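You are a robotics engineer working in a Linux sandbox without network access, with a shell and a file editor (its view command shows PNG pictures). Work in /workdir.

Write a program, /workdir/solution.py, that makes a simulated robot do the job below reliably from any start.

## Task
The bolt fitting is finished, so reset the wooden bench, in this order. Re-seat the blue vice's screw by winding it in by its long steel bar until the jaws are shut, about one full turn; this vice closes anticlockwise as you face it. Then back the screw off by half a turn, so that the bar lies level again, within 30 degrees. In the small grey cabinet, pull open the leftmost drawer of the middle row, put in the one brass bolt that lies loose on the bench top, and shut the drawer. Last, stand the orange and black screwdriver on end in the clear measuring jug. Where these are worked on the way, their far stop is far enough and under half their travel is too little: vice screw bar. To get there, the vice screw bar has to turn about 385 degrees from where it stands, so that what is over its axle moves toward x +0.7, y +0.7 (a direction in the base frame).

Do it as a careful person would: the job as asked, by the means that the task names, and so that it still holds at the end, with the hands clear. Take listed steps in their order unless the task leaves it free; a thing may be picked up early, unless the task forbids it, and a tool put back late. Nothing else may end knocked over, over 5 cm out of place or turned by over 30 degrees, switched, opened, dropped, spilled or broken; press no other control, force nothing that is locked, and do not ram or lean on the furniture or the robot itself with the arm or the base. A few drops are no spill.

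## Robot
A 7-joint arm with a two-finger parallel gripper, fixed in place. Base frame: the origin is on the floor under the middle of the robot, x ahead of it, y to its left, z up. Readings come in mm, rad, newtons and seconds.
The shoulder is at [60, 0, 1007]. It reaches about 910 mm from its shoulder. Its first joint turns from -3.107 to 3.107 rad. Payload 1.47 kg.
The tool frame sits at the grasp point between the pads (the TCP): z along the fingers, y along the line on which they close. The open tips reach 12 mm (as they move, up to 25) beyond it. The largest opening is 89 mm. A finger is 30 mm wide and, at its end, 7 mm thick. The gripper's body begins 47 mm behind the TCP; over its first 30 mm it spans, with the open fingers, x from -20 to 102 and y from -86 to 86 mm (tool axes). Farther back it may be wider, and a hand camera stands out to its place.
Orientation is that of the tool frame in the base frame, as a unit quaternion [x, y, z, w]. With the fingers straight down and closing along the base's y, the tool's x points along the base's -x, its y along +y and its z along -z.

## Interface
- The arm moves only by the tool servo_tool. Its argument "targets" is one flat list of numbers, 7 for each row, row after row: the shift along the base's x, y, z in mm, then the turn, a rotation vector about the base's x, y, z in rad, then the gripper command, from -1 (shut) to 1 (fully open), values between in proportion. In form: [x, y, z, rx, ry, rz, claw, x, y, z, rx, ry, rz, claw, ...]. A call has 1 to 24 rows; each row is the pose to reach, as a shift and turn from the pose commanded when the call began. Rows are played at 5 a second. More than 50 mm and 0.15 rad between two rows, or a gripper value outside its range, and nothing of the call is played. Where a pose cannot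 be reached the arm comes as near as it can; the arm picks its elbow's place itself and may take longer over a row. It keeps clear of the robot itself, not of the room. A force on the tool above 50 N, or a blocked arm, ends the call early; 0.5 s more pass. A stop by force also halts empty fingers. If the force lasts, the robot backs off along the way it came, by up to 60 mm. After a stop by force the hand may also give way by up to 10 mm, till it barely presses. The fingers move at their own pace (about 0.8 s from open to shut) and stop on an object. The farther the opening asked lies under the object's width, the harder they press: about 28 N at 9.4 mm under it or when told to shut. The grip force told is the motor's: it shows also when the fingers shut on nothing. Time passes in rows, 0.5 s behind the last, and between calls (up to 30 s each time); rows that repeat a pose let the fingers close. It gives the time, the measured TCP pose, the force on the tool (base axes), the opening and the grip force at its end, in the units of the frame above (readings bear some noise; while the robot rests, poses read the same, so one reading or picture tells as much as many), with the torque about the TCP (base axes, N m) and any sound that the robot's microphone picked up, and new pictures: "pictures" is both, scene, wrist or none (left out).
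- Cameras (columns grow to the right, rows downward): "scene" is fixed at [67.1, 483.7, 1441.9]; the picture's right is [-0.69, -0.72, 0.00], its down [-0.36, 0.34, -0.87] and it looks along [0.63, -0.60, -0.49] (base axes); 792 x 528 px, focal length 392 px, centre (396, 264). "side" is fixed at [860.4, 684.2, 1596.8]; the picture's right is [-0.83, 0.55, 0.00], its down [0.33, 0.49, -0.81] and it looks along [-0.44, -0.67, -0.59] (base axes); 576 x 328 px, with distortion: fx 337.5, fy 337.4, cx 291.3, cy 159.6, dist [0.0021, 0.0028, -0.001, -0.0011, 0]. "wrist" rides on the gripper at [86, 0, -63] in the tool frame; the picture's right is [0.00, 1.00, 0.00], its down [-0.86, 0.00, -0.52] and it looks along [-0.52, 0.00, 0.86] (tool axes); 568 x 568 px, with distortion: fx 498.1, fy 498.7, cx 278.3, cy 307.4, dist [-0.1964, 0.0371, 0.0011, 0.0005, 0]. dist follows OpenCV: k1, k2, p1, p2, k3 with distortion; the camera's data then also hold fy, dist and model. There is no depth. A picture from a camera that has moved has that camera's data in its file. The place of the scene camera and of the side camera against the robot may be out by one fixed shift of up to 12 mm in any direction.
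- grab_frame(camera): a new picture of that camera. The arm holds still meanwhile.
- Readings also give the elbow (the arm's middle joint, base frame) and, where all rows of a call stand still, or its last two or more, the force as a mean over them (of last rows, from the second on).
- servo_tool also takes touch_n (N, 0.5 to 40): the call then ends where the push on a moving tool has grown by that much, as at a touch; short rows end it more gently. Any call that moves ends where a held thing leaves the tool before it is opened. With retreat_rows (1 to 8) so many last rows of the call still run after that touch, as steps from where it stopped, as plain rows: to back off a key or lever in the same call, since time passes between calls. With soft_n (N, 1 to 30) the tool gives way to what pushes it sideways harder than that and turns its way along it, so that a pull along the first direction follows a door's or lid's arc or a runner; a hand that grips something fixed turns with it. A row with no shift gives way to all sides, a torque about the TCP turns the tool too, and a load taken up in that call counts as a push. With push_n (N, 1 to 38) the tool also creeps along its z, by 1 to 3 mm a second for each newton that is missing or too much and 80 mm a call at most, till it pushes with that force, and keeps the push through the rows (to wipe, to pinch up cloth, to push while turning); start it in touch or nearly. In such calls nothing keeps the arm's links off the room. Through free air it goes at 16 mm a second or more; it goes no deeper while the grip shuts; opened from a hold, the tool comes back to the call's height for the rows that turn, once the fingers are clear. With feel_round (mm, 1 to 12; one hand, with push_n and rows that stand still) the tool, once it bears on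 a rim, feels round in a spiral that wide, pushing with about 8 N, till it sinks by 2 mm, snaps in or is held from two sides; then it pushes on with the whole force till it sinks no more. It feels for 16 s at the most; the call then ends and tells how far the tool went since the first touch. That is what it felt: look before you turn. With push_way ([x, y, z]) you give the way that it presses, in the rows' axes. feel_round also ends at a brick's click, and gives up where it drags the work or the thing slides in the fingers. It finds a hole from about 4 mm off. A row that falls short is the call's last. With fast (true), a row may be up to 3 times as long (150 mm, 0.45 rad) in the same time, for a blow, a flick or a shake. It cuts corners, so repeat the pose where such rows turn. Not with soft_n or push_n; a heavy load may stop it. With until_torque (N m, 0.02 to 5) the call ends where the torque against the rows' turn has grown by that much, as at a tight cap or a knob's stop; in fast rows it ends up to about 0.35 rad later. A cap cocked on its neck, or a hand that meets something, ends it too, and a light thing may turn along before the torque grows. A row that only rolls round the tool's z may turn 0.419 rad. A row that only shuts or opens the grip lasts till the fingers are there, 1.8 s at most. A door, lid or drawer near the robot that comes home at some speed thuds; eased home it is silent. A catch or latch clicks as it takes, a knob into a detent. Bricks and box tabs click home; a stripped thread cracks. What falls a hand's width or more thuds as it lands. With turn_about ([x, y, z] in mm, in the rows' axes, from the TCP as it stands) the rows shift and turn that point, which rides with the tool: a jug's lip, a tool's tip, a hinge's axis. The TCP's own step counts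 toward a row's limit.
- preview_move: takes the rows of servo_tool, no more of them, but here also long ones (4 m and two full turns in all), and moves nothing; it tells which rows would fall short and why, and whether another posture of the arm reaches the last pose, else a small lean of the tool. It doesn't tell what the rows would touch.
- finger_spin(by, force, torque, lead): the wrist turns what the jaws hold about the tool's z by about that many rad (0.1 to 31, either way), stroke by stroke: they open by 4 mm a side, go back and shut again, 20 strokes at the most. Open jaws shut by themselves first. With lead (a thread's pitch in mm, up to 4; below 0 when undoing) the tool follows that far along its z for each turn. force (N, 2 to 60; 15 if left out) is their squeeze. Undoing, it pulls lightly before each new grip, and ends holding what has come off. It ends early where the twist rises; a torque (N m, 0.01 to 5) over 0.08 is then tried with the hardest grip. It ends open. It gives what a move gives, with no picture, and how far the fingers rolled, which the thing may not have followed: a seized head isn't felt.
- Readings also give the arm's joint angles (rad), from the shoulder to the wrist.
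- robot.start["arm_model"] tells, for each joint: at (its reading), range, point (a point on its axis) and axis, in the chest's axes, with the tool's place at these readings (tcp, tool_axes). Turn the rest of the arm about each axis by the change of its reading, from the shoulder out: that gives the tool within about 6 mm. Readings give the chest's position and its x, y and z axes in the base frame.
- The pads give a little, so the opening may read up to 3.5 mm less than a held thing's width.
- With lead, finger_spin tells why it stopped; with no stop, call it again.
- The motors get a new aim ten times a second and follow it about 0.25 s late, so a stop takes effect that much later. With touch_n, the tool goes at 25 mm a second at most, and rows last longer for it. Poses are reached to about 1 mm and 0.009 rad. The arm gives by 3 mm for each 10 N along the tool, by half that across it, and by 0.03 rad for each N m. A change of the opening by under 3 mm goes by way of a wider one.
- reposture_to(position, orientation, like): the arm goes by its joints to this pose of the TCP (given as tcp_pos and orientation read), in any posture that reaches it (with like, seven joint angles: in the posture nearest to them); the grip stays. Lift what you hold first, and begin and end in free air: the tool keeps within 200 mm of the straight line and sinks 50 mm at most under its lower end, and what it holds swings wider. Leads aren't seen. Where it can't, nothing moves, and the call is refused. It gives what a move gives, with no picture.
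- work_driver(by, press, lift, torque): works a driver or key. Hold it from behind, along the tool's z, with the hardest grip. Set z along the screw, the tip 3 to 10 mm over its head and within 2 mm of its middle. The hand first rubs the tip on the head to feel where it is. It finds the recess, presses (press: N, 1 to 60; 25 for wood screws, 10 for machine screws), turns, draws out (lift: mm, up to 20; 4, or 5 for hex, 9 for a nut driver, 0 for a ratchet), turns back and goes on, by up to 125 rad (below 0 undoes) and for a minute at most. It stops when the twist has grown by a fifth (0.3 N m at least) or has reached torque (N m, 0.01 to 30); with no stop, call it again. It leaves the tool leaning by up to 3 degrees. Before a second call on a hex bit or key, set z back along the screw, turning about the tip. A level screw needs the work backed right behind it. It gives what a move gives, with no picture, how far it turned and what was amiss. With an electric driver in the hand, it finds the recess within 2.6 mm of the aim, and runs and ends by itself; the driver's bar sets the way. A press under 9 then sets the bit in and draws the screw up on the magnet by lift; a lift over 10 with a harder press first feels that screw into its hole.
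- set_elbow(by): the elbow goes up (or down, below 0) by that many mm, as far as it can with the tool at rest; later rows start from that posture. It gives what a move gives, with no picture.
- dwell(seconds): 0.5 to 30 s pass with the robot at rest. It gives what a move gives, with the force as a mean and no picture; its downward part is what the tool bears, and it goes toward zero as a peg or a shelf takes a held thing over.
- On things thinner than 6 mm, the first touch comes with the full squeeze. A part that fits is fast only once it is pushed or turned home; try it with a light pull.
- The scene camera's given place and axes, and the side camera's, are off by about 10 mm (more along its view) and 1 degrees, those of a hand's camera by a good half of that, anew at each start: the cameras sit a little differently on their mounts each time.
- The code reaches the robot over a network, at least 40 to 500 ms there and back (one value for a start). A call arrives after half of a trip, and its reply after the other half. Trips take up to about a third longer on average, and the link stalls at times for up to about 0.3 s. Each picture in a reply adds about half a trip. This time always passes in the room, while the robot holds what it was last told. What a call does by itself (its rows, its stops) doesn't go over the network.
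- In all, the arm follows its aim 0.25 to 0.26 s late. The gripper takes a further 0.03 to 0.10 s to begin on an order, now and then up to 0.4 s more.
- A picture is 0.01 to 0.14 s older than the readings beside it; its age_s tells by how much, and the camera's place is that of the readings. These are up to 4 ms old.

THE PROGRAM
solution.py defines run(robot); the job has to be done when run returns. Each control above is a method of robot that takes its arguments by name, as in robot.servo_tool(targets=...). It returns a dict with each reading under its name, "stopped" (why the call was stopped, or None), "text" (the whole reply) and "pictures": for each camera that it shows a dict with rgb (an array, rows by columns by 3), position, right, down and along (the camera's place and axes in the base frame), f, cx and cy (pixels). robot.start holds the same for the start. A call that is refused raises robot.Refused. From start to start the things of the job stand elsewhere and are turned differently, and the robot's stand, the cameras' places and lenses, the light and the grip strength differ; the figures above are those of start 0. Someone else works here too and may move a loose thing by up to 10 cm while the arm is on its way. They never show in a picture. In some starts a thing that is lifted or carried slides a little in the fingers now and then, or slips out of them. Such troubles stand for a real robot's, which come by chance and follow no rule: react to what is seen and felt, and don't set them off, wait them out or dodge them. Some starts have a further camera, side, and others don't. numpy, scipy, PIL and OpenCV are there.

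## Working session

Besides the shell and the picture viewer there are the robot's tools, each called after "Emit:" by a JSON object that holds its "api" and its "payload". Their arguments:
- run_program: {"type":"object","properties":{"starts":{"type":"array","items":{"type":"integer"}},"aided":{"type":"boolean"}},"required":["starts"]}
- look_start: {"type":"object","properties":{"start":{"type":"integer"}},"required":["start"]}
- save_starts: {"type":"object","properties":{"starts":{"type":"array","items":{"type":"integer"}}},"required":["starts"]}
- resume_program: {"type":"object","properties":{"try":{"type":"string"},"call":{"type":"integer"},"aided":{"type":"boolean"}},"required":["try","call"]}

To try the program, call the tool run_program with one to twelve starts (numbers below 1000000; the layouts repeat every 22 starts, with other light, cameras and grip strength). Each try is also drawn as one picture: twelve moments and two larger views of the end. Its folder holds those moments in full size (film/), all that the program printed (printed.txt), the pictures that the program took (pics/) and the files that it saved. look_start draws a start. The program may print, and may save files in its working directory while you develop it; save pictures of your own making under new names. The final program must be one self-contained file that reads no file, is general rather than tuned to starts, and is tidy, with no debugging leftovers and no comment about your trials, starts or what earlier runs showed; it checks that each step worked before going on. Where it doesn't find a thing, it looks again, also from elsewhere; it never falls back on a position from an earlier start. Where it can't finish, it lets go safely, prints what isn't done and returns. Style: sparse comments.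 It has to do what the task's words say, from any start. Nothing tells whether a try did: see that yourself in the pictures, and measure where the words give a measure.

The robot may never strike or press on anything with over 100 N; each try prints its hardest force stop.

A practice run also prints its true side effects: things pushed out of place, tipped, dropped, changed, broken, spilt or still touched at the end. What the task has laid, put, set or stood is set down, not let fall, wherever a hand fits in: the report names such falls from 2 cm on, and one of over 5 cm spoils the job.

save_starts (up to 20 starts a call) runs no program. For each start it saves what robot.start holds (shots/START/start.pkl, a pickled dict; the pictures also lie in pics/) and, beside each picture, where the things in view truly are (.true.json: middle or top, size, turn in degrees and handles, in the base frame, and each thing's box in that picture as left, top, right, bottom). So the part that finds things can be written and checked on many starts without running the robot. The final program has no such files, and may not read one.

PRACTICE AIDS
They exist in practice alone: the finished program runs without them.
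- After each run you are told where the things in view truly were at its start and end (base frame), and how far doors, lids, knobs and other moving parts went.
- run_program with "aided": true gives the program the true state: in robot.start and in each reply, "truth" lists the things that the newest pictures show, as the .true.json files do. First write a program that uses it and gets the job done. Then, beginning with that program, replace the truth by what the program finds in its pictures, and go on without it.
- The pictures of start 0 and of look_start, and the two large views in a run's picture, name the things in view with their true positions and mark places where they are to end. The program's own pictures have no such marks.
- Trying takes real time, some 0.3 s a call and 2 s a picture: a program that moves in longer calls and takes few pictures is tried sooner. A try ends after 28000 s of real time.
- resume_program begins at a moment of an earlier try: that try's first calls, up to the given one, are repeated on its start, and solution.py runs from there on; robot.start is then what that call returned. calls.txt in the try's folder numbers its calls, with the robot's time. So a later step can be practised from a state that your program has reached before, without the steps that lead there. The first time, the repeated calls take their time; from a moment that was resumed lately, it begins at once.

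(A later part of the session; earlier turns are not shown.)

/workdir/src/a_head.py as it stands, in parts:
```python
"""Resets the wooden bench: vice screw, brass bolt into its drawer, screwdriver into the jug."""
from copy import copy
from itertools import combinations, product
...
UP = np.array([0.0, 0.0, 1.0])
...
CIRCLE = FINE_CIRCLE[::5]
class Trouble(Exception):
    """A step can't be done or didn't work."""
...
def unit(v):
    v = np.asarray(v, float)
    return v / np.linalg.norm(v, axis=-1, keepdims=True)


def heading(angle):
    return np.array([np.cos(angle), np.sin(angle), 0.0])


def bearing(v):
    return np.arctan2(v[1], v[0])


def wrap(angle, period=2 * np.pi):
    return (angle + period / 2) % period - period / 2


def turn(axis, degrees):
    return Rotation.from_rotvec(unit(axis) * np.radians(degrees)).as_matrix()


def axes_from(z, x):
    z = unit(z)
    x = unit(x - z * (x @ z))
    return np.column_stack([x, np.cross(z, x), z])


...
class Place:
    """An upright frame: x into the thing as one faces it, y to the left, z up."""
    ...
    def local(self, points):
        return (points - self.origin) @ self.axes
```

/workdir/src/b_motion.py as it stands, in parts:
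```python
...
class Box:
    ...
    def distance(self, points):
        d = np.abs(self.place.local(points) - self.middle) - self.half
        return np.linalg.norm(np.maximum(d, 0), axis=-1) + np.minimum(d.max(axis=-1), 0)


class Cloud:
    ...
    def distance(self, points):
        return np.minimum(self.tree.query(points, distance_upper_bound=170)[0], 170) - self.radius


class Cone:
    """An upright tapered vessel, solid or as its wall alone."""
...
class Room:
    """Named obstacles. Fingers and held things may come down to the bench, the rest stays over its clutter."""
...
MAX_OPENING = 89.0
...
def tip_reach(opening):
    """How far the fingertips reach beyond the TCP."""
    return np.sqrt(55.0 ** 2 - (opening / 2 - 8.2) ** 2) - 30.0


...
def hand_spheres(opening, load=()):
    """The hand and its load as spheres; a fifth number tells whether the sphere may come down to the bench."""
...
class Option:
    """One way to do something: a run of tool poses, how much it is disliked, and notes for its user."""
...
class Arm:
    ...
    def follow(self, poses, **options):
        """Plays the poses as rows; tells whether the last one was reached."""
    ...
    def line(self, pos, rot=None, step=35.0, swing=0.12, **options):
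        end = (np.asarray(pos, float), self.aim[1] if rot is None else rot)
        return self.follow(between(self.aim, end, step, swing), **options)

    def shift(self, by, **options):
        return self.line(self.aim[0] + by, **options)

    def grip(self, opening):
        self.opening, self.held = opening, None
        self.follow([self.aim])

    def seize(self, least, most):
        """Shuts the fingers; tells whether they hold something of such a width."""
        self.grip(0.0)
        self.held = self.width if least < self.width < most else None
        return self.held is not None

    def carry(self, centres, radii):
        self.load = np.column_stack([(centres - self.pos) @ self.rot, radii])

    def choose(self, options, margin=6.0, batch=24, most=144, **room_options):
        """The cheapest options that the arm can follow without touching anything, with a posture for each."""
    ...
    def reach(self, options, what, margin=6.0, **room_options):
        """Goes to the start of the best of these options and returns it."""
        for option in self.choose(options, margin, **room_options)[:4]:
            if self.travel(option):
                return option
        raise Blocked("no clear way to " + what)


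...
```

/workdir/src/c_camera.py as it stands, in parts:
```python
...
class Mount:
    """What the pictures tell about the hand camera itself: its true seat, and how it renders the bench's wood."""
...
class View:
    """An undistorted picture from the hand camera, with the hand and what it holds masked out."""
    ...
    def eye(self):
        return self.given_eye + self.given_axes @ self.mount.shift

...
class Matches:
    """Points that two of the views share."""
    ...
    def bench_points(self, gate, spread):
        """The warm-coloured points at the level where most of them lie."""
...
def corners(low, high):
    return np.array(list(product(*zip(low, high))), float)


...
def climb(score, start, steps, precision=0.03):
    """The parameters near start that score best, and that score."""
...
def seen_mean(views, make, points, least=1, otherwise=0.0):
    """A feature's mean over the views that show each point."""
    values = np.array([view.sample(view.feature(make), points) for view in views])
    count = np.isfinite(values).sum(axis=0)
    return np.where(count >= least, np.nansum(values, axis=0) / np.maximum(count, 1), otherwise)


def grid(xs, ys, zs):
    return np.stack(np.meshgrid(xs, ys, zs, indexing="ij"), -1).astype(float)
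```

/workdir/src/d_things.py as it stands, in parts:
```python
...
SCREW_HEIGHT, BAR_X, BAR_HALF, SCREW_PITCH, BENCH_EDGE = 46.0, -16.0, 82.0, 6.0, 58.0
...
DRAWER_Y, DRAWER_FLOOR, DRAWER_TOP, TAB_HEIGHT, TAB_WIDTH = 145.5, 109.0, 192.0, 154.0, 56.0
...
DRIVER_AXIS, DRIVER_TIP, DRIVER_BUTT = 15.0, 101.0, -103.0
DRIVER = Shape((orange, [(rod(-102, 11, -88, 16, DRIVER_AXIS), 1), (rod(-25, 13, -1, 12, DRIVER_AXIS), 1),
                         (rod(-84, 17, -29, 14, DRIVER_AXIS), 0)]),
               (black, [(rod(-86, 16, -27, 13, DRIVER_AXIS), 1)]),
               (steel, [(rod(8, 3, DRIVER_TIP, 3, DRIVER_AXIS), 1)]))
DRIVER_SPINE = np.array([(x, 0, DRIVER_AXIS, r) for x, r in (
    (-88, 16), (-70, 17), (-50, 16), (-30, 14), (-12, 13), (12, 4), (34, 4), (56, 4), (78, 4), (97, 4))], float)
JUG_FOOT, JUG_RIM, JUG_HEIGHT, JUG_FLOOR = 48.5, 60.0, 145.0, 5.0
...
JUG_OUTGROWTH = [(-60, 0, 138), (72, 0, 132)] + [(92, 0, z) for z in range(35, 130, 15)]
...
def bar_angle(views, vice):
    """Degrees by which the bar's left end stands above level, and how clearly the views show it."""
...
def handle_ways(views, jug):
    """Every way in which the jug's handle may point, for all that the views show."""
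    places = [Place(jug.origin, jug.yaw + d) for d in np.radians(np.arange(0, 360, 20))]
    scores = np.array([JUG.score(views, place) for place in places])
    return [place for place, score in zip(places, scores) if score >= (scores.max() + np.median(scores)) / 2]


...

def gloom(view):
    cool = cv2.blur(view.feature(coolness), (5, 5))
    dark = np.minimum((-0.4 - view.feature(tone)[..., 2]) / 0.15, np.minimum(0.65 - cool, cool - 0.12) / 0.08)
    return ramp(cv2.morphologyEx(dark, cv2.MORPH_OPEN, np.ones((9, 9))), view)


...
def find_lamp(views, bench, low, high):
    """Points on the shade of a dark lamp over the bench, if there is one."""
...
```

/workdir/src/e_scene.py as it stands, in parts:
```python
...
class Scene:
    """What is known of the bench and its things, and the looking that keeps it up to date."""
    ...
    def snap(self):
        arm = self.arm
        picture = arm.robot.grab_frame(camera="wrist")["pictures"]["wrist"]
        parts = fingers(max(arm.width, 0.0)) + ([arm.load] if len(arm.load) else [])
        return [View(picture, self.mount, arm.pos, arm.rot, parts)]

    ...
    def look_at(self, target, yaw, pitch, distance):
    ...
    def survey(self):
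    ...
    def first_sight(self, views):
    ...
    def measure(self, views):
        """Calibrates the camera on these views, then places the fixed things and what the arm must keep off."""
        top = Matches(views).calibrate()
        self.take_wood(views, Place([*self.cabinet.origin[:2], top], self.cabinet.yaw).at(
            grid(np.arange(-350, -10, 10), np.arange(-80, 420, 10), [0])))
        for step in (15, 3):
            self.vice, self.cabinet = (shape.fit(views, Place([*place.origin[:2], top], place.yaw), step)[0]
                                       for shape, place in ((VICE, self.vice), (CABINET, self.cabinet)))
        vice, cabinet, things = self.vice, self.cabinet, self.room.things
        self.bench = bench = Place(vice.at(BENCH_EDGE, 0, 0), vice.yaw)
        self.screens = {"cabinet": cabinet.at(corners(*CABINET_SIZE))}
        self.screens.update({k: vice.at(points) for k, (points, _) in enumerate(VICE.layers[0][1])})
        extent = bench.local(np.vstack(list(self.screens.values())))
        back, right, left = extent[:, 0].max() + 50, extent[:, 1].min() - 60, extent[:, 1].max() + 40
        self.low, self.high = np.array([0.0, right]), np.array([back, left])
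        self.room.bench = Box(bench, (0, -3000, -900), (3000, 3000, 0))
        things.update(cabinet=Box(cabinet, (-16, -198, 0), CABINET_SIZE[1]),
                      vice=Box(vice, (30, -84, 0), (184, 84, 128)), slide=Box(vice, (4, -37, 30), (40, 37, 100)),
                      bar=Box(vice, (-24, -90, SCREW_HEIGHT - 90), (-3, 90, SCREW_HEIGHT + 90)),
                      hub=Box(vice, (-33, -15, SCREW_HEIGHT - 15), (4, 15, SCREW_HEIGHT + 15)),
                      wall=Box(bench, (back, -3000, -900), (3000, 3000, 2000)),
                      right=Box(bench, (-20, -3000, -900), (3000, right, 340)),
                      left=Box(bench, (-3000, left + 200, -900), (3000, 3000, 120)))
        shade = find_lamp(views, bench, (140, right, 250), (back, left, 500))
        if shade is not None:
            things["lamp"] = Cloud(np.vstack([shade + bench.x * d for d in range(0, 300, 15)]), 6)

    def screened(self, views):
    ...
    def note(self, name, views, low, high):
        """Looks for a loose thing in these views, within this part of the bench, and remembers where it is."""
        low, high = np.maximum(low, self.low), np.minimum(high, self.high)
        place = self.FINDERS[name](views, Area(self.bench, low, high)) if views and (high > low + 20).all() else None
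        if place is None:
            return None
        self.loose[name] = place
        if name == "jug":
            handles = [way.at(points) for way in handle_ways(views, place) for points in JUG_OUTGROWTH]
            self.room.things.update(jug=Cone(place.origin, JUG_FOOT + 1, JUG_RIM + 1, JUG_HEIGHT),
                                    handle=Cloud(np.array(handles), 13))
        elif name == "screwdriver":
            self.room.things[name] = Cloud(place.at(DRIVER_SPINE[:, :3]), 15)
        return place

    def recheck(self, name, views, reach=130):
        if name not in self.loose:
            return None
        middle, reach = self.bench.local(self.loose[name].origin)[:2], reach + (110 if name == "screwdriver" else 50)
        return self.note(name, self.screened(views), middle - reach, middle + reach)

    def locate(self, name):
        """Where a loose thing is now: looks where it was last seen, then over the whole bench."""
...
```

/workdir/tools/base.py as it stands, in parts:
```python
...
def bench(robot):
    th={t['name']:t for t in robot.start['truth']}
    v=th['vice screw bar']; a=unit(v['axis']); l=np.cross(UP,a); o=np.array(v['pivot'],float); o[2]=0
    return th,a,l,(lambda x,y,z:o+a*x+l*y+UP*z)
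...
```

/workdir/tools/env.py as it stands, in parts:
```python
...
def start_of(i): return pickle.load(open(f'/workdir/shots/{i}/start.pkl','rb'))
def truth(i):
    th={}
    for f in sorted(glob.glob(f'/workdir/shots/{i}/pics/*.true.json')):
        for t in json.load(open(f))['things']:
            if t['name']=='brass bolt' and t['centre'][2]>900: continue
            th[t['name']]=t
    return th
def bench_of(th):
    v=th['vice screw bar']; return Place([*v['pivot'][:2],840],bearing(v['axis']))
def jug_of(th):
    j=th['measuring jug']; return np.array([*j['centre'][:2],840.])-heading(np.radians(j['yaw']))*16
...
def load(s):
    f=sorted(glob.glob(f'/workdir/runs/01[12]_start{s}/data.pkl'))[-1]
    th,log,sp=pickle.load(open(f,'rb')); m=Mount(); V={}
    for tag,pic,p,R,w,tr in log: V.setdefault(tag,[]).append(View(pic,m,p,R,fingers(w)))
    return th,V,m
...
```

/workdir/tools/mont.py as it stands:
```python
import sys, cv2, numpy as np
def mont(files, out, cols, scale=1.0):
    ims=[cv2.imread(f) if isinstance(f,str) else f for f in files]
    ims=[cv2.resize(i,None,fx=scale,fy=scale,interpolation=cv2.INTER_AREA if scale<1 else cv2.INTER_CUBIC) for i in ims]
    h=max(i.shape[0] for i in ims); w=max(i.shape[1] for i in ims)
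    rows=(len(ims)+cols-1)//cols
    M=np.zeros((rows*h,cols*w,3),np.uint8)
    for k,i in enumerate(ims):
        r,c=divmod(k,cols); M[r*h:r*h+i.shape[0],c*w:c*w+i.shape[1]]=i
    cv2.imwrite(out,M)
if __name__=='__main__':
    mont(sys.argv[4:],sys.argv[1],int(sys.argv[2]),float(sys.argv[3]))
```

```bash
cd /workdir; python - <<'E'
s=open('src/e_scene.py').read()
s=s.replace('''        vice, cabinet, things = self.vice, self.cabinet, self.room.things
''','''        self.furnish()
        shade = find_lamp(views, self.bench, (140, self.low[1], 250), (*self.high, 500))
        if shade is not None:
            self.room.things["lamp"] = Cloud(np.vstack([shade + self.bench.x * d for d in range(0, 300, 15)]), 6)

    def furnish(self):
        vice, cabinet, things = self.vice, self.cabinet, self.room.things
''')
s=s.replace('''        shade = find_lamp(views, bench, (140, right, 250), (back, left, 500))
        if shade is not None:
            things["lamp"] = Cloud(np.vstack([shade + bench.x * d for d in range(0, 300, 15)]), 6)
''','')
s=s.replace("bar=Box(vice, (-24, -90,","bar=Box(vice, (-22, -90,")
s=s.replace('''        if place is None:
            return None
        self.loose[name] = place
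        if name == "jug":
            handles = [way.at(points) for way in handle_ways(views, place) for points in JUG_OUTGROWTH]
            self.room.things.update(jug=Cone(place.origin, JUG_FOOT + 1, JUG_RIM + 1, JUG_HEIGHT),
                                    handle=Cloud(np.array(handles), 13))
        elif name == "screwdriver":
            self.room.things[name] = Cloud(place.at(DRIVER_SPINE[:, :3]), 15)
        return place
''','''        if place is not None:
            self.remember(name, place, handle_ways(views, place) if name == "jug" else ())
        return place

    def remember(self, name, place, ways=()):
        self.loose[name] = place
        if name == "jug":
            self.room.things.update(jug=Cone(place.origin, JUG_FOOT + 1, JUG_RIM + 1, JUG_HEIGHT),
                                    handle=Cloud(np.vstack([way.at(JUG_OUTGROWTH) for way in ways]), 13))
        elif name == "screwdriver":
            self.room.things[name] = Cloud(place.at(DRIVER_SPINE[:, :3]), 15)
''')
open('src/e_scene.py','w').write(s)

s=open('src/d_things.py').read()
s=s.replace('''def gloom(view):''','''def find_standing_driver(views, jug):
    """The lean in degrees of a screwdriver that stands in the jug, or None."""
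    def stood(x):
        tip = jug.at(x[0], x[1], JUG_FLOOR)
        along = unit(tip - jug.at(x[2], x[3], JUG_HEIGHT))
        place = Place(tip, 0)
        place.axes = axes_from(np.cross(along, jug.y), along)
        place.origin = tip - place.axes @ [DRIVER_TIP, 0, DRIVER_AXIS]
        return place

    starts = [np.r_[way[:2] * foot, way[:2] * 44] for way in CIRCLE for foot in (-40, 0, 30)]
    starts = sorted(starts, key=lambda x: -DRIVER.score(views, stood(x)))[:3]
    x, score = max((climb(lambda x: DRIVER.score(views, stood(x)), x, [8] * 4, 0.1) for x in starts), key=lambda f: f[1])
    share = score / max(DRIVER.score(views, stood(x), visible), 300)
    find_standing_driver.debug = x, share
    inside = np.hypot(*x[:2]) < JUG_FOOT + 12 and np.hypot(*x[2:]) < JUG_RIM + 5
    return np.degrees(np.arccos(-stood(x).axes[2, 0])) if inside and share > 0.3 else None


def gloom(view):''')
open('src/d_things.py','w').write(s)
E
cat > src/f_job.py <<'E'


# ---------------------------------------------------------------- the vice

class ViceWork:
    """The shut fingers push the bar round like a peg. Angles run anticlockwise from the right, as one faces the vice."""
    RADIUS, DEPTH, WIND = 56.0, 17.0, 385.0

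    def __init__(self, arm, scene):
        self.arm, self.scene, self.vice = arm, scene, scene.vice

    def peg(self, rot, angle, wound, out=0.0):
        a = np.radians(angle)
        crossing = self.vice.at(BAR_X + SCREW_PITCH * wound / 360, -self.RADIUS * np.cos(a),
                                SCREW_HEIGHT + self.RADIUS * np.sin(a))
        return crossing + rot[:, 2] * (self.DEPTH - tip_reach(0) - out), rot

    def options(self, angle):
        vice, hand = self.vice, hand_spheres(0)
        for yaw, pitch, roll in product((0, 10, -10, 17, -17, 24, -24, 30, -30), (0, 12), (0, 90, -90)):
            rot = turn(UP, yaw) @ turn(vice.y, pitch) @ turn(vice.x, roll) @ axes_from(vice.x, UP)
            poses = [self.peg(rot, angle, 0, 70)] + [self.peg(rot, angle + a, 0) for a in range(0, 361, 45)]
            yield Option(poses, abs(yaw) / 25 + pitch / 30 + abs(roll) / 200, hand[hand[:, 2] < -15], half=7 if roll else 15)

    def enter(self, angle, wound):
        """Puts the peg in beside the bar; gives the tool's axes and the peg's lag behind a level bar."""
        self.arm.grip(0.0)
        option = self.arm.reach(self.options(angle), "the vice's bar", margin=2)
        rot = option.poses[0][1]
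        if not self.arm.line(*self.peg(rot, angle, wound), touch_n=6):
            self.arm.line(*option.poses[0])
            raise Trouble("the fingers met something on the way in beside the bar")
        return rot, np.degrees(np.arcsin((option.half + 4.5) / self.RADIUS))

    def circle(self, rot, start, end, wound, force):
        """Moves the peg round and gives the angle that it got to; wound gives the screw's turn for a peg angle."""
        arm, angles = self.arm, np.linspace(start, end, int(abs(end - start) // 10) + 2)[1:]
        for part in np.array_split(angles, len(angles) // 16 + 1):
            arm.follow([self.peg(rot, a, wound(a)) for a in part], touch_n=force)
            if arm.stopped:
                _, y, z = self.vice.local(arm.pos + rot[:, 2] * (tip_reach(0) - self.DEPTH))
                return part.mean() + wrap(np.degrees(np.arctan2(z - SCREW_HEIGHT, -y)) - part.mean(), 360)
        return end

    def leave(self, rot, angle, away, wound):
        angle = self.circle(rot, angle, angle + away, lambda a: wound, 15)
        self.arm.line(*self.peg(rot, angle, wound, 70))

    def read_bar(self):
        views = []
        for aside, pitch in ((0, 22), (-20, 40), (20, 10)):
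            views += self.scene.look_at(self.vice.at(BAR_X, 0, SCREW_HEIGHT), self.vice.yaw + np.radians(aside), pitch, 300)
            angle, clearness = bar_angle(views, self.vice) if views else (0, 0)
            note("bar", angle, clearness)
            if clearness > 1.15:
                return angle
        raise Trouble("the vice's bar can't be made out")

    def wind_in(self):
        first = 180 - self.read_bar()
        self.rot, self.lag = self.enter(first - 65, 0)

        def wound(angle):
            return np.clip(angle + self.lag - first, 0, self.WIND)

        expected, self.angle = first + self.WIND - self.lag, first - 65
        for force in (14, 24):
            self.angle = self.circle(self.rot, self.angle, expected + 50, wound, force)
            note("stop", self.angle, expected, self.arm.force)
            if self.angle > expected - 15:
                break
        if not self.arm.stopped or abs(self.angle - expected) > 35:
            self.leave(self.rot, self.angle, -20, wound(self.angle))
            raise Trouble("the jaws didn't come to a stop after about one turn")

    def back_off(self):
        end, left = self.angle + 2 * self.lag - 362, self.WIND - 180
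        angle = self.circle(self.rot, self.angle, end, lambda a: left + np.clip(a - end, 0, 180), 30)
        self.leave(self.rot, angle, 25, left)
        if abs(angle - end) > 45:
            raise Trouble("the screw doesn't turn back")
        for _ in range(3):
            tilt = self.read_bar()
            if abs(tilt) < 14:
                return
            rot, lag = self.enter(90 - tilt, left)
            angle = self.circle(rot, 90 - tilt, 90 + np.sign(tilt) * (90 - lag), lambda a: left, 20)
            self.leave(rot, angle, -25 * np.sign(tilt), left)
        raise Trouble("the bar doesn't lie level")


# ---------------------------------------------------------------- the drawer

class DrawerWork:
    OPENING, PULL = 72.0, 120.0

    def __init__(self, arm, scene):
        self.arm, self.scene, self.cabinet = arm, scene, scene.cabinet
        self.out, self.home = 0.0, None

    def options(self, pulling):
        cabinet = self.cabinet
        for tilt, camera in ((15, 1), (8, 1), (22, 1), (15, -1), (28, -1), (40, -1)):
            rot, t = turn(cabinet.y, tilt) @ axes_from(cabinet.x, UP * camera), np.radians(tilt)
            face = cabinet.at(-15 * np.sin(t), DRAWER_Y, TAB_HEIGHT - 8 * np.tan(t)) - rot[:, 2] * tip_reach(self.OPENING)
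            outs = (self.out + 45, 20) + ((self.PULL + 45,) if pulling else ())
            yield Option([(face - cabinet.x * out, rot) for out in outs], abs(tilt - 15) / 20 + (camera < 0),
                         hand_spheres(self.OPENING), face=face)

    def press_home(self, pulling):
        """Presses on the drawer's front, a finger on each side of the tab; gives how far short of shut it stopped."""
        arm = self.arm
        arm.grip(self.OPENING)
        option = arm.reach(self.options(pulling), "the drawer", margin=2, without=("drawer",))
        arm.line(option.face + self.cabinet.x * 10, step=12, touch_n=7)
        note("face", (option.face - arm.pos) @ self.cabinet.x, arm.force, arm.stopped)
        return (option.face - arm.pos) @ self.cabinet.x if arm.stopped else -np.inf

    def note_out(self, out):
        self.out = max(out, 0.0)
        low, high = (-self.out - 16, DRAWER_Y - 46, DRAWER_FLOOR - 4), (0, DRAWER_Y + 46, DRAWER_TOP)
        self.arm.room.things["drawer"] = Box(self.cabinet, low, high)
        self.scene.screens["drawer"] = self.cabinet.at(corners(low, high))

    def open(self):
        arm, outward = self.arm, -self.cabinet.x
        for _ in range(4):
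            self.home = self.press_home(pulling=True)
            self.note_out(0.0)
            if abs(self.home) < 9:
                arm.shift(outward * (tip_reach(TAB_WIDTH) - tip_reach(self.OPENING) + 3))
                start = arm.pos
                with suppress(Slipped):
                    if arm.seize(TAB_WIDTH - 6, TAB_WIDTH + 4):
                        note("tab", arm.width, arm.force)
                        arm.shift(outward * self.PULL, step=12, touch_n=25)
                self.note_out((arm.pos - start) @ outward)
                note("pulled", self.out, arm.width, arm.force)
            done = arm.held and self.out > self.PULL - 12
            arm.grip(self.OPENING)
            arm.shift(outward * 40)
            if done:
                return
        raise Trouble("the drawer doesn't come open")

    def shut(self):
        for _ in range(3):
            short = self.press_home(pulling=False) - self.home
            self.arm.shift(-self.cabinet.x * 50)
            self.note_out(short)
            if abs(short) < 3:
                return
        raise Trouble("the drawer doesn't go home")


# ---------------------------------------------------------------- loose things

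class Fetching:
    """Picks up one loose thing and, where it must, lays it down again."""
    name, widths, spine, period = None, None, None, 2 * np.pi

    def __init__(self, arm, scene):
        self.arm, self.scene = arm, scene
        self.grip = None

    def pick(self, approach):
        """Finds the thing afresh, looks once more from just above it, shuts the fingers on it and lifts it."""
        arm, scene = self.arm, self.scene
        for _ in range(6):
            place, views = scene.locate(self.name)
            scene.recheck("jug", views)
            option = approach(place)
            arm.grip(option.opening)
            seen = scene.recheck(self.name, scene.snap(), reach=100)
            if seen is None:
                continue
            turned = wrap(seen.yaw - place.yaw, self.period)
            note("seen", seen.origin - place.origin, np.degrees(turned))
            if np.linalg.norm(seen.origin - place.origin) > 8 or abs(turned) > 0.12:
                continue
            swing = turn(UP, np.degrees(turned))
            above, down = ((seen.origin + swing @ (p - place.origin), swing @ r) for p, r in option.poses[:2])
            arm.line(*above)
            if self.descend(*down) and arm.seize(*self.widths):
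                note("held", arm.width, arm.force)
                scene.snap()
                self.grip = seen.local(arm.pos), seen.axes.T @ arm.rot
                arm.carry(seen.at(self.spine[:, :3]), self.spine[:, 3])
                arm.room.things.pop(self.name, None)
                arm.shift(UP * 8)
                arm.line((above[0] + down[0]) / 2)
                return option
            note("missed", arm.width, arm.force)
            arm.grip(option.opening)
            arm.line(*above)
        raise Trouble("the %s can't be gripped" % self.name)

    def descend(self, pos, rot):
        return self.arm.line(pos, rot, step=20, touch_n=4) or self.arm.pos[2] - pos[2] < 3

    def lost(self):
        """After a slip, the thing is first looked for under the hand."""
        note("slipped", self.arm.pos)
        spot = np.clip(self.scene.bench.local(self.arm.tip)[:2], self.scene.low + 50, self.scene.high - 50)
        self.scene.loose[self.name] = Place(self.scene.bench.at(*spot, 0), 0)

    def lay_down(self):
        """Sets what the fingers hold on the clearest wood within reach."""
        arm, scene, options = self.arm, self.scene, []
        spots = scene.bench.at(grid(np.arange(90, 300, 40), np.arange(scene.low[1] + 150, scene.high[1] - 150, 50), [0]))
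        for spot, yaw in product(spots.reshape(-1, 3), np.radians(np.arange(0, 360, 45))):
            place = Place(spot, scene.bench.yaw + yaw)
            place.origin = spot - place.x * self.spine[0, 0] / 2
            under = place.at(self.spine[:, :3] * [1, 1, 0])
            if scene.bench.local(under)[:, 0].min() < 40:
                continue
            wood = seen_mean(scene.overview, on_wood, under[:, None] + CIRCLE[::4] * 25).mean()
            room = min(thing.distance(spot + UP * 60) for thing in arm.room.things.values())
            pos, rot = place.at(self.grip[0]), place.axes @ self.grip[1]
            options.append(Option([(pos + UP * 70, rot), (pos + UP * 3, rot)], 6 * (1 - wood) + max(170 - room, 0) / 40,
                                  arm.hand, place=place))
        option = arm.reach(options, "a free spot on the bench", margin=8)
        arm.line(option.poses[1][0] - UP * 15, step=10, touch_n=3)
        arm.grip(arm.width + 18)
        arm.load = ()
        arm.line(*option.poses[0])
        scene.remember(self.name, option.place)


class BoltWork(Fetching):
    name, widths, period = "bolt", (3, 12), np.pi
    spine = np.array([(x, 0, 4, 6) for x in (-20, 0, 20)], float)

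    def __init__(self, arm, scene, drawer):
        super().__init__(arm, scene)
        self.drawer, self.cabinet = drawer, scene.cabinet

    def grips(self, bolt):
        for flip, skew, pitch in product((0, 180), (0, 20, -20, 40, -40), (0, 12, -12, 24, -24, 32, -32)):
            opening, along = 22 + abs(skew) * 0.4, heading(bolt.yaw + np.radians(flip + skew))
            rot = turn(np.cross(UP, along), pitch) @ axes_from(-UP, along)
            corner = rot[:, 2] * tip_reach(opening) + rot[:, 0] * np.sign(pitch) * 15
            down = bolt.origin + along * np.sign(pitch) * 4 - corner
            yield Option([(down - rot[:, 2] * 90, rot), (down, rot)], abs(skew) / 20 + abs(pitch) / 10,
                         hand_spheres(opening), opening=opening)

    def approach(self, bolt):
        self.arm.grip(38.0)
        return self.arm.reach(self.grips(bolt), "the bolt", margin=4)

    def descend(self, pos, rot):
        """The fingertips feel for the bench and shut just over it."""
        arm = self.arm
        if arm.line(pos - rot[:, 2] * 10, rot, touch_n=4):
            arm.line(pos - UP * 8, step=3, touch_n=3)
        note("bench", arm.pos[2] - pos[2], arm.force)
        if not arm.stopped or abs(arm.pos[2] - pos[2]) > 5:
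            return False
        arm.shift(UP * 1.0)
        return True

    def places(self, hand):
        cabinet = self.cabinet
        spot = cabinet.at(30 - self.drawer.out, DRAWER_Y, DRAWER_FLOOR)
        for yaw, pitch in product((0, 8, -8, 16, -16), (0, 10, 20)):
            rot = turn(UP, yaw) @ turn(cabinet.y, -pitch) @ axes_from(-UP, -cabinet.x)
            poses = [(spot + UP * height - rot[:, 2] * tip_reach(6), rot) for height in (125, 25)]
            yield Option(poses, abs(yaw) / 12 + pitch / 15, hand)

    def lay_in_drawer(self):
        arm = self.arm
        above, down = arm.reach(self.places(arm.hand), "the open drawer", margin=4, without=("drawer",)).poses
        if arm.line(down[0] + UP * 15, step=20, touch_n=4):
            arm.line(down[0] - UP * 25, step=4, touch_n=3)
        height = self.cabinet.local(arm.tip)[2] - DRAWER_FLOOR
        note("over floor", height, arm.force)
        if height < 40:
            arm.shift(UP * 1.5)
            arm.grip(13.0)
            arm.load = ()
        arm.line(*above)
        if arm.held:
            raise Trouble("the fingers don't get down into the drawer")

    def brass_in_drawer(self):
        """How many square millimetres of brass show on the drawer's floor."""
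        cabinet, out = self.cabinet, self.drawer.out
        self.arm.grip(MAX_OPENING)
        views = self.scene.look_at(cabinet.at(-out / 2, DRAWER_Y, DRAWER_FLOOR), cabinet.yaw, 75, 330)
        floor = cabinet.at(grid(np.arange(4 - out, 20), DRAWER_Y + np.arange(-41, 42), [DRAWER_FLOOR + 4]))
        return float((seen_mean(views, brass, floor) > 0).sum()) if views else np.nan

    def stow(self):
        before = self.brass_in_drawer()
        for _ in range(5):
            try:
                self.pick(self.approach)
                self.lay_in_drawer()
            except Slipped:
                self.lost()
            after = self.brass_in_drawer()
            note("brass", before, after)
            if after > before + 80:
                return
        raise Trouble("the bolt doesn't show in the drawer")


class DriverWork(Fetching):
    name, widths, spine = "screwdriver", (24, 37), DRIVER_SPINE
    TIP_OFFSET, LEAN = 25.0, 8.0

    def grips(self, driver, standing):
        """For standing it up, the fingers take the handle's end and slant toward the tip, the camera behind them."""
        ways = product((12, 20, 5, 28), (-72, -64, -78), [1]) if standing else \
            product((0, 15, -15, 30, -30, 42, -42), (-55, -70, -40), (1, -1))
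        for (tilt, at, camera), opening in product(ways, (60.0, 48.0)):
            rot, t = turn(driver.y, -tilt) @ axes_from(-UP, -camera * driver.x), np.radians(abs(tilt))
            beyond = tip_reach(33) - (DRIVER_AXIS - 2.5 - 15 * np.sin(t)) / np.cos(t)
            down = driver.at(at, 0, DRIVER_AXIS) - rot[:, 2] * beyond
            cost = (abs(tilt - 12) / 12 + abs(at + 72) / 10 if standing else t) + (60 - opening) / 15
            yield Option([(down - rot[:, 2] * 100, rot), (down, rot)], cost, hand_spheres(opening),
                         opening=opening, standing=standing)

    def approach(self, driver):
        self.arm.grip(60.0)
        with suppress(Blocked):
            return self.arm.reach(self.grips(driver, True), "the screwdriver", margin=7, without=(self.name,))
        return self.arm.reach(self.grips(driver, False), "the screwdriver", margin=4, without=(self.name,))

    def upright(self, tip, lean, facing):
        """The tool's pose for the tip at this point and the shaft leaning by this vector, in degrees."""
        pos, rot = self.grip
        axes = axes_from(heading(facing), UP) @ np.diag([-1.0, 1.0, -1.0])
        axes = Rotation.from_rotvec(np.radians(np.cross(UP, lean))).as_matrix() @ axes
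        return tip + axes @ (pos - [DRIVER_TIP, 0, DRIVER_AXIS]), axes @ rot

    def insertions(self, jug, hand):
        spot, level = jug.at(-self.TIP_OFFSET, 0, JUG_FLOOR), UP * (JUG_HEIGHT + 18)
        for aside, slant in product((0, 15, -15, 30, -30, 45, -45, 65, -65), (0, 20, 38)):
            facing = bearing(jug.origin - self.scene.axis) + np.radians(aside)
            back = -heading(facing)
            entry = (jug.origin + back * 20 if slant else spot) + level
            poses = [self.upright(entry + back * 150, back * slant, facing), self.upright(entry, back * slant, facing),
                     self.upright(spot + UP * 8, back * 0, facing), self.upright(spot + UP * 8, -jug.x * 3, facing)]
            yield Option(poses, abs(aside) / 40 + slant / 15, hand, facing=facing, spot=spot)

    def stand_in_jug(self):
        arm, scene = self.arm, self.scene
        for _ in range(5):
            jug = scene.loose["jug"]
            wall = Cone(jug.origin, JUG_FOOT, JUG_RIM, JUG_HEIGHT, hollow=True)
            option = arm.reach(self.insertions(jug, arm.hand), "the jug", margin=4, without=("jug",), extra=[wall])
            if not self.jug_stays(jug):
                continue
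            if arm.line(*option.poses[1], touch_n=3) and arm.line(*option.poses[2], step=15, touch_n=2):
                arm.shift(-UP * 25, step=3, touch_n=2)
            height = arm.pos[2] - option.poses[2][0][2] + 8
            note("floor", height, arm.force)
            scene.snap()
            if arm.stopped and -12 < height < 24:
                arm.line(*self.upright(option.spot + UP * (height + 0.5), -jug.x * self.LEAN, option.facing), swing=0.04)
                arm.grip(arm.width + 14)
                arm.load = ()
                arm.shift(-arm.rot[:, 2] * 60 + UP * 10, step=15)
                return
            arm.line(*option.poses[1], step=15)
            arm.line(*option.poses[0])
            scene.locate("jug")
        raise Trouble("the screwdriver doesn't go into the jug")

    def jug_stays(self, jug):
        seen = self.scene.recheck("jug", self.scene.snap()) or self.scene.locate("jug")[0]
        note("jug", seen.origin - jug.origin)
        return np.linalg.norm(seen.origin - jug.origin) < 8

    def stands(self):
        scene, jug, views = self.scene, self.scene.loose["jug"], []
        self.arm.room.things["standing"] = Cone(jug.origin + UP * 130, 65, 100, 85)
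        for aside, pitch in ((-20, 45), (25, 30)):
            views += scene.look_at(jug.at(0, 0, 110), bearing(jug.origin - scene.axis) + np.radians(aside), pitch, 420)
        lean = find_standing_driver(views, jug)
        note("stands", lean, find_standing_driver.debug)
        return lean is not None

    def stand(self):
        for _ in range(6):
            self.arm.room.things.pop("standing", None)
            self.scene.locate("jug")
            try:
                if not self.pick(self.approach).standing:
                    self.lay_down()
                    continue
                self.stand_in_jug()
            except Slipped:
                self.lost()
            if self.stands():
                return
        raise Trouble("the screwdriver doesn't show standing in the jug")


# ---------------------------------------------------------------- the job

class Job:
    def __init__(self, robot):
        self.arm = Arm(robot, Room())
        self.scene = Scene(self.arm)

    def run(self):
        arm, scene = self.arm, self.scene
        scene.survey()
        vice, drawer = ViceWork(arm, scene), DrawerWork(arm, scene)
        vice.wind_in()
        vice.back_off()
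        drawer.open()
        BoltWork(arm, scene, drawer).stow()
        drawer.shut()
        DriverWork(arm, scene).stand()


def run(robot):
    Job(robot).run()
E
sed -i 's/^from copy import copy/from contextlib import suppress\nfrom copy import copy/' src/a_head.py
cat >> tools/env.py <<'E'
def rec(run):
    R=pickle.load(open(glob.glob(f'/workdir/runs/*{run}/rec.pkl')[-1],'rb')); m=Mount(); m.__dict__.update(R['mount']); V=[]
    for p,pos,rot,parts in R['log']:
        p['rgb']=cv2.imdecode(p['rgb'],1); V.append(View(p,m,pos,rot,parts)); V[-1].pos=pos; V[-1].rot=rot
    return R,V,m
def note(*a): pass
class FakeRobot:
    class Refused(Exception): pass
    def __init__(s,i): s.start=start_of(i)
def fake(i):
    th=truth(i); B=bench_of(th); arm=Arm(FakeRobot(i),Room()); sc=Scene(arm); sc.vice=B; sc.cabinet=Place(B.at(432,-520,0),B.yaw); sc.furnish()
    ax=axes_from(UP+B.x*.37,B.x); sh=B.at(401,-81,369)+np.vstack([CIRCLE*np.interp(h,(-40,25,65),(67,33,27))+UP*h for h in np.linspace(-40,80,9)])@ax.T
    arm.room.things['lamp']=Cloud(np.vstack([sh+B.x*d for d in range(0,300,15)]),6)
    yaw=np.radians(th['measuring jug']['yaw']); J=Place(jug_of(th)+heading(yaw)*1.5,yaw); sc.remember('jug',J,[J])
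    if 'cross screwdriver' in th:
        sd=th['cross screwdriver']; c=np.array(sd['centre'],float); sc.remember('screwdriver',Place([*c[:2],840],bearing(c-sd['handles'][0])))
    sc.remember('bolt',Place(B.at(197,-219,0),B.yaw)); arm.q=np.array([bearing(B.at(200,-200,0)),0,0,1.8,0,1,0.])
    return arm,sc,B
E
cat > /tmp/t9.py <<'E'
exec(open('/workdir/tools/env.py').read())
def best(arm,opts,**k):
    f=arm.choose(list(opts),**k)
    return f[0] if f else None
d=lambda o: 'NONE' if o is None else '%.1f/%.1f g%d'%(o.cost,o.total,o.gap)
for i in range(22):
    arm,sc,B=fake(i); t=time.time()
    if 'screwdriver' not in sc.loose: arm,sc,B=fake(i+22)
    o=[i,'vice',d(best(arm,ViceWork(arm,sc).options(90),margin=2))]
    D=DrawerWork(arm,sc); o+=['drw',d(best(arm,D.options(True),margin=2))]; D.note_out(120)
    W=BoltWork(arm,sc,D); o+=['bolt',d(best(arm,W.grips(sc.loose['bolt']),margin=4)),d(best(arm,W.places(hand_spheres(5,[(0,0,22,6),(20,0,22,6),(-20,0,22,6)])),margin=4,without=('drawer',)))]
    D.note_out(0); S=DriverWork(arm,sc); P=sc.loose['screwdriver']
    g=best(arm,S.grips(P,True),margin=7,without=('screwdriver',)); o+=['sd',d(g)]
    if g is None: o+=[d(best(arm,S.grips(P,False),margin=4,without=('screwdriver',)))]; g=next(S.grips(P,True))
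    p,r=g.poses[1]; S.grip=P.local(p),P.axes.T@r; load=np.column_stack([(P.at(DRIVER_SPINE[:,:3])-p)@r,DRIVER_SPINE[:,3]]); del arm.room.things['screwdriver']
    J=sc.loose['jug']; g=best(arm,S.insertions(J,hand_spheres(33,load)),margin=4,without=('jug',),extra=[Cone(J.origin,JUG_FOOT,JUG_RIM,JUG_HEIGHT,True)])
    print(*o,'jug',d(g),None if g is None else g.q.round(1),round(time.time()-t,1))
R,V,m=rec('013_start0'); m.shift*=0; m.twist=np.eye(3); vs=V[:5]
sc.mount=m
try: sc.first_sight(vs)
except Trouble as e: print(e)
P=Matches(vs).bench_points(15,15); print(len(P),np.median(P[:,2]),np.exp(m.wood),R['mount'])
E
python /tmp/t9.py
```

```text
0 vice 0.0/1.2 g14 drw 0.0/1.6 g5 bolt 0.0/1.0 g12 0.0/1.1 g17 sd 0.0/1.7 g19 jug NONE None 2.2
1 vice 1.1/2.9 g13 drw 0.0/1.5 g5 bolt 0.0/0.8 g12 0.7/1.5 g39 sd 0.0/0.7 g19 jug NONE None 2.1
2 vice 0.0/1.2 g14 drw 0.0/1.6 g5 bolt 0.0/1.0 g12 0.0/1.1 g17 sd 0.0/0.6 g19 jug NONE None 1.7
3 vice 0.0/1.2 g14 drw 0.0/1.6 g5 bolt 0.0/1.0 g12 0.0/1.3 g17 sd 0.0/1.1 g19 jug NONE None 1.8
4 vice 0.0/1.5 g14 drw 0.0/1.6 g5 bolt 0.0/1.0 g12 0.7/1.1 g39 sd 0.0/0.6 g17 jug NONE None 2.1
5 vice 0.0/1.2 g14 drw 0.0/1.6 g5 bolt 0.0/1.0 g12 0.0/1.1 g17 sd 0.0/0.5 g19 jug NONE None 2.8
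6 vice 0.0/1.5 g14 drw 0.0/1.6 g5 bolt NONE 0.7/1.1 g39 sd 0.0/0.5 g19 jug NONE None 1.8
7 vice 0.0/1.3 g14 drw 0.0/1.6 g5 bolt 0.0/1.0 g12 0.0/1.2 g17 sd 0.6/1.1 g18 jug NONE None 2.3
8 vice 0.0/1.3 g14 drw 0.0/1.9 g5 bolt 0.0/1.0 g12 0.0/1.2 g17 sd NONE 0.7/1.5 g17 jug NONE None 2.6
9 vice 0.0/1.2 g14 drw 0.0/1.6 g5 bolt 0.0/1.0 g12 0.0/1.3 g17 sd NONE NONE jug NONE None 2.2
10 vice 0.0/1.2 g14 drw 0.0/1.6 g5 bolt 0.0/1.0 g12 0.0/1.1 g17 sd 0.7/2.3 g19 jug NONE None 3.0
11 vice 0.0/1.5 g14 drw 0.0/1.6 g5 bolt 0.0/1.0 g12 0.7/1.1 g39 sd 0.0/0.5 g19 jug NONE None 2.4
12 vice 0.0/1.2 g14 drw 0.0/1.6 g5 bolt 0.0/1.0 g12 0.0/1.1 g17 sd 0.0/0.6 g19 jug NONE None 3.3
13 vice 0.0/1.2 g14 drw 0.0/1.6 g5 bolt 0.0/1.0 g12 0.0/1.1 g17 sd 0.0/0.5 g19 jug NONE None 2.6
14 vice 0.0/1.2 g14 drw 0.0/1.8 g5 bolt 0.0/1.0 g12 0.0/1.0 g17 sd NONE NONE jug NONE None 2.2
15 vice 0.0/1.5 g14 drw 0.0/1.6 g5 bolt 0.0/1.0 g12 0.7/1.1 g39 sd 0.0/0.6 g19 jug NONE None 2.1
16 vice 0.0/1.2 g14 drw 0.0/1.8 g5 bolt 0.0/1.0 g12 0.0/1.0 g17 sd 0.0/2.1 g19 jug NONE None 2.5
17 vice 0.0/1.2 g14 drw 0.0/1.7 g5 bolt 0.0/1.0 g12 0.0/1.1 g18 sd 0.0/1.7 g19 jug NONE None 2.5
18 vice 0.0/1.2 g14 drw 0.0/1.6 g5 bolt 0.0/1.0 g12 0.0/1.3 g17 sd NONE 0.0/0.8 g16 jug NONE None 2.6
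19 vice 0.0/1.2 g14 drw 0.0/1.8 g5 bolt 0.0/1.0 g12 0.0/1.0 g17 sd NONE 0.0/0.6 g16 jug NONE None 2.9
20 vice 0.7/2.7 g8 drw 0.0/1.8 g5 bolt 0.0/1.0 g12 0.0/0.7 g18 sd 0.0/1.6 g19 jug NONE None 3.2
21 vice 0.0/1.2 g14 drw 0.0/1.6 g5 bolt 0.0/1.0 g12 0.7/1.3 g39 sd NONE 0.5/1.0 g19 jug NONE None 3.4
the cabinet isn't seen
66 712.2537553763254 [122.57 115.95 101.93] {'shift': array([-0.,  0., -0.]), 'twist': array([[ 1.  , -0.01,  0.  ],
       [ 0.01,  1.  , -0.  ],
       [-0.  ,  0.  ,  1.  ]]), 'wood': array([5.  , 4.84, 4.64], dtype=float32)}
```

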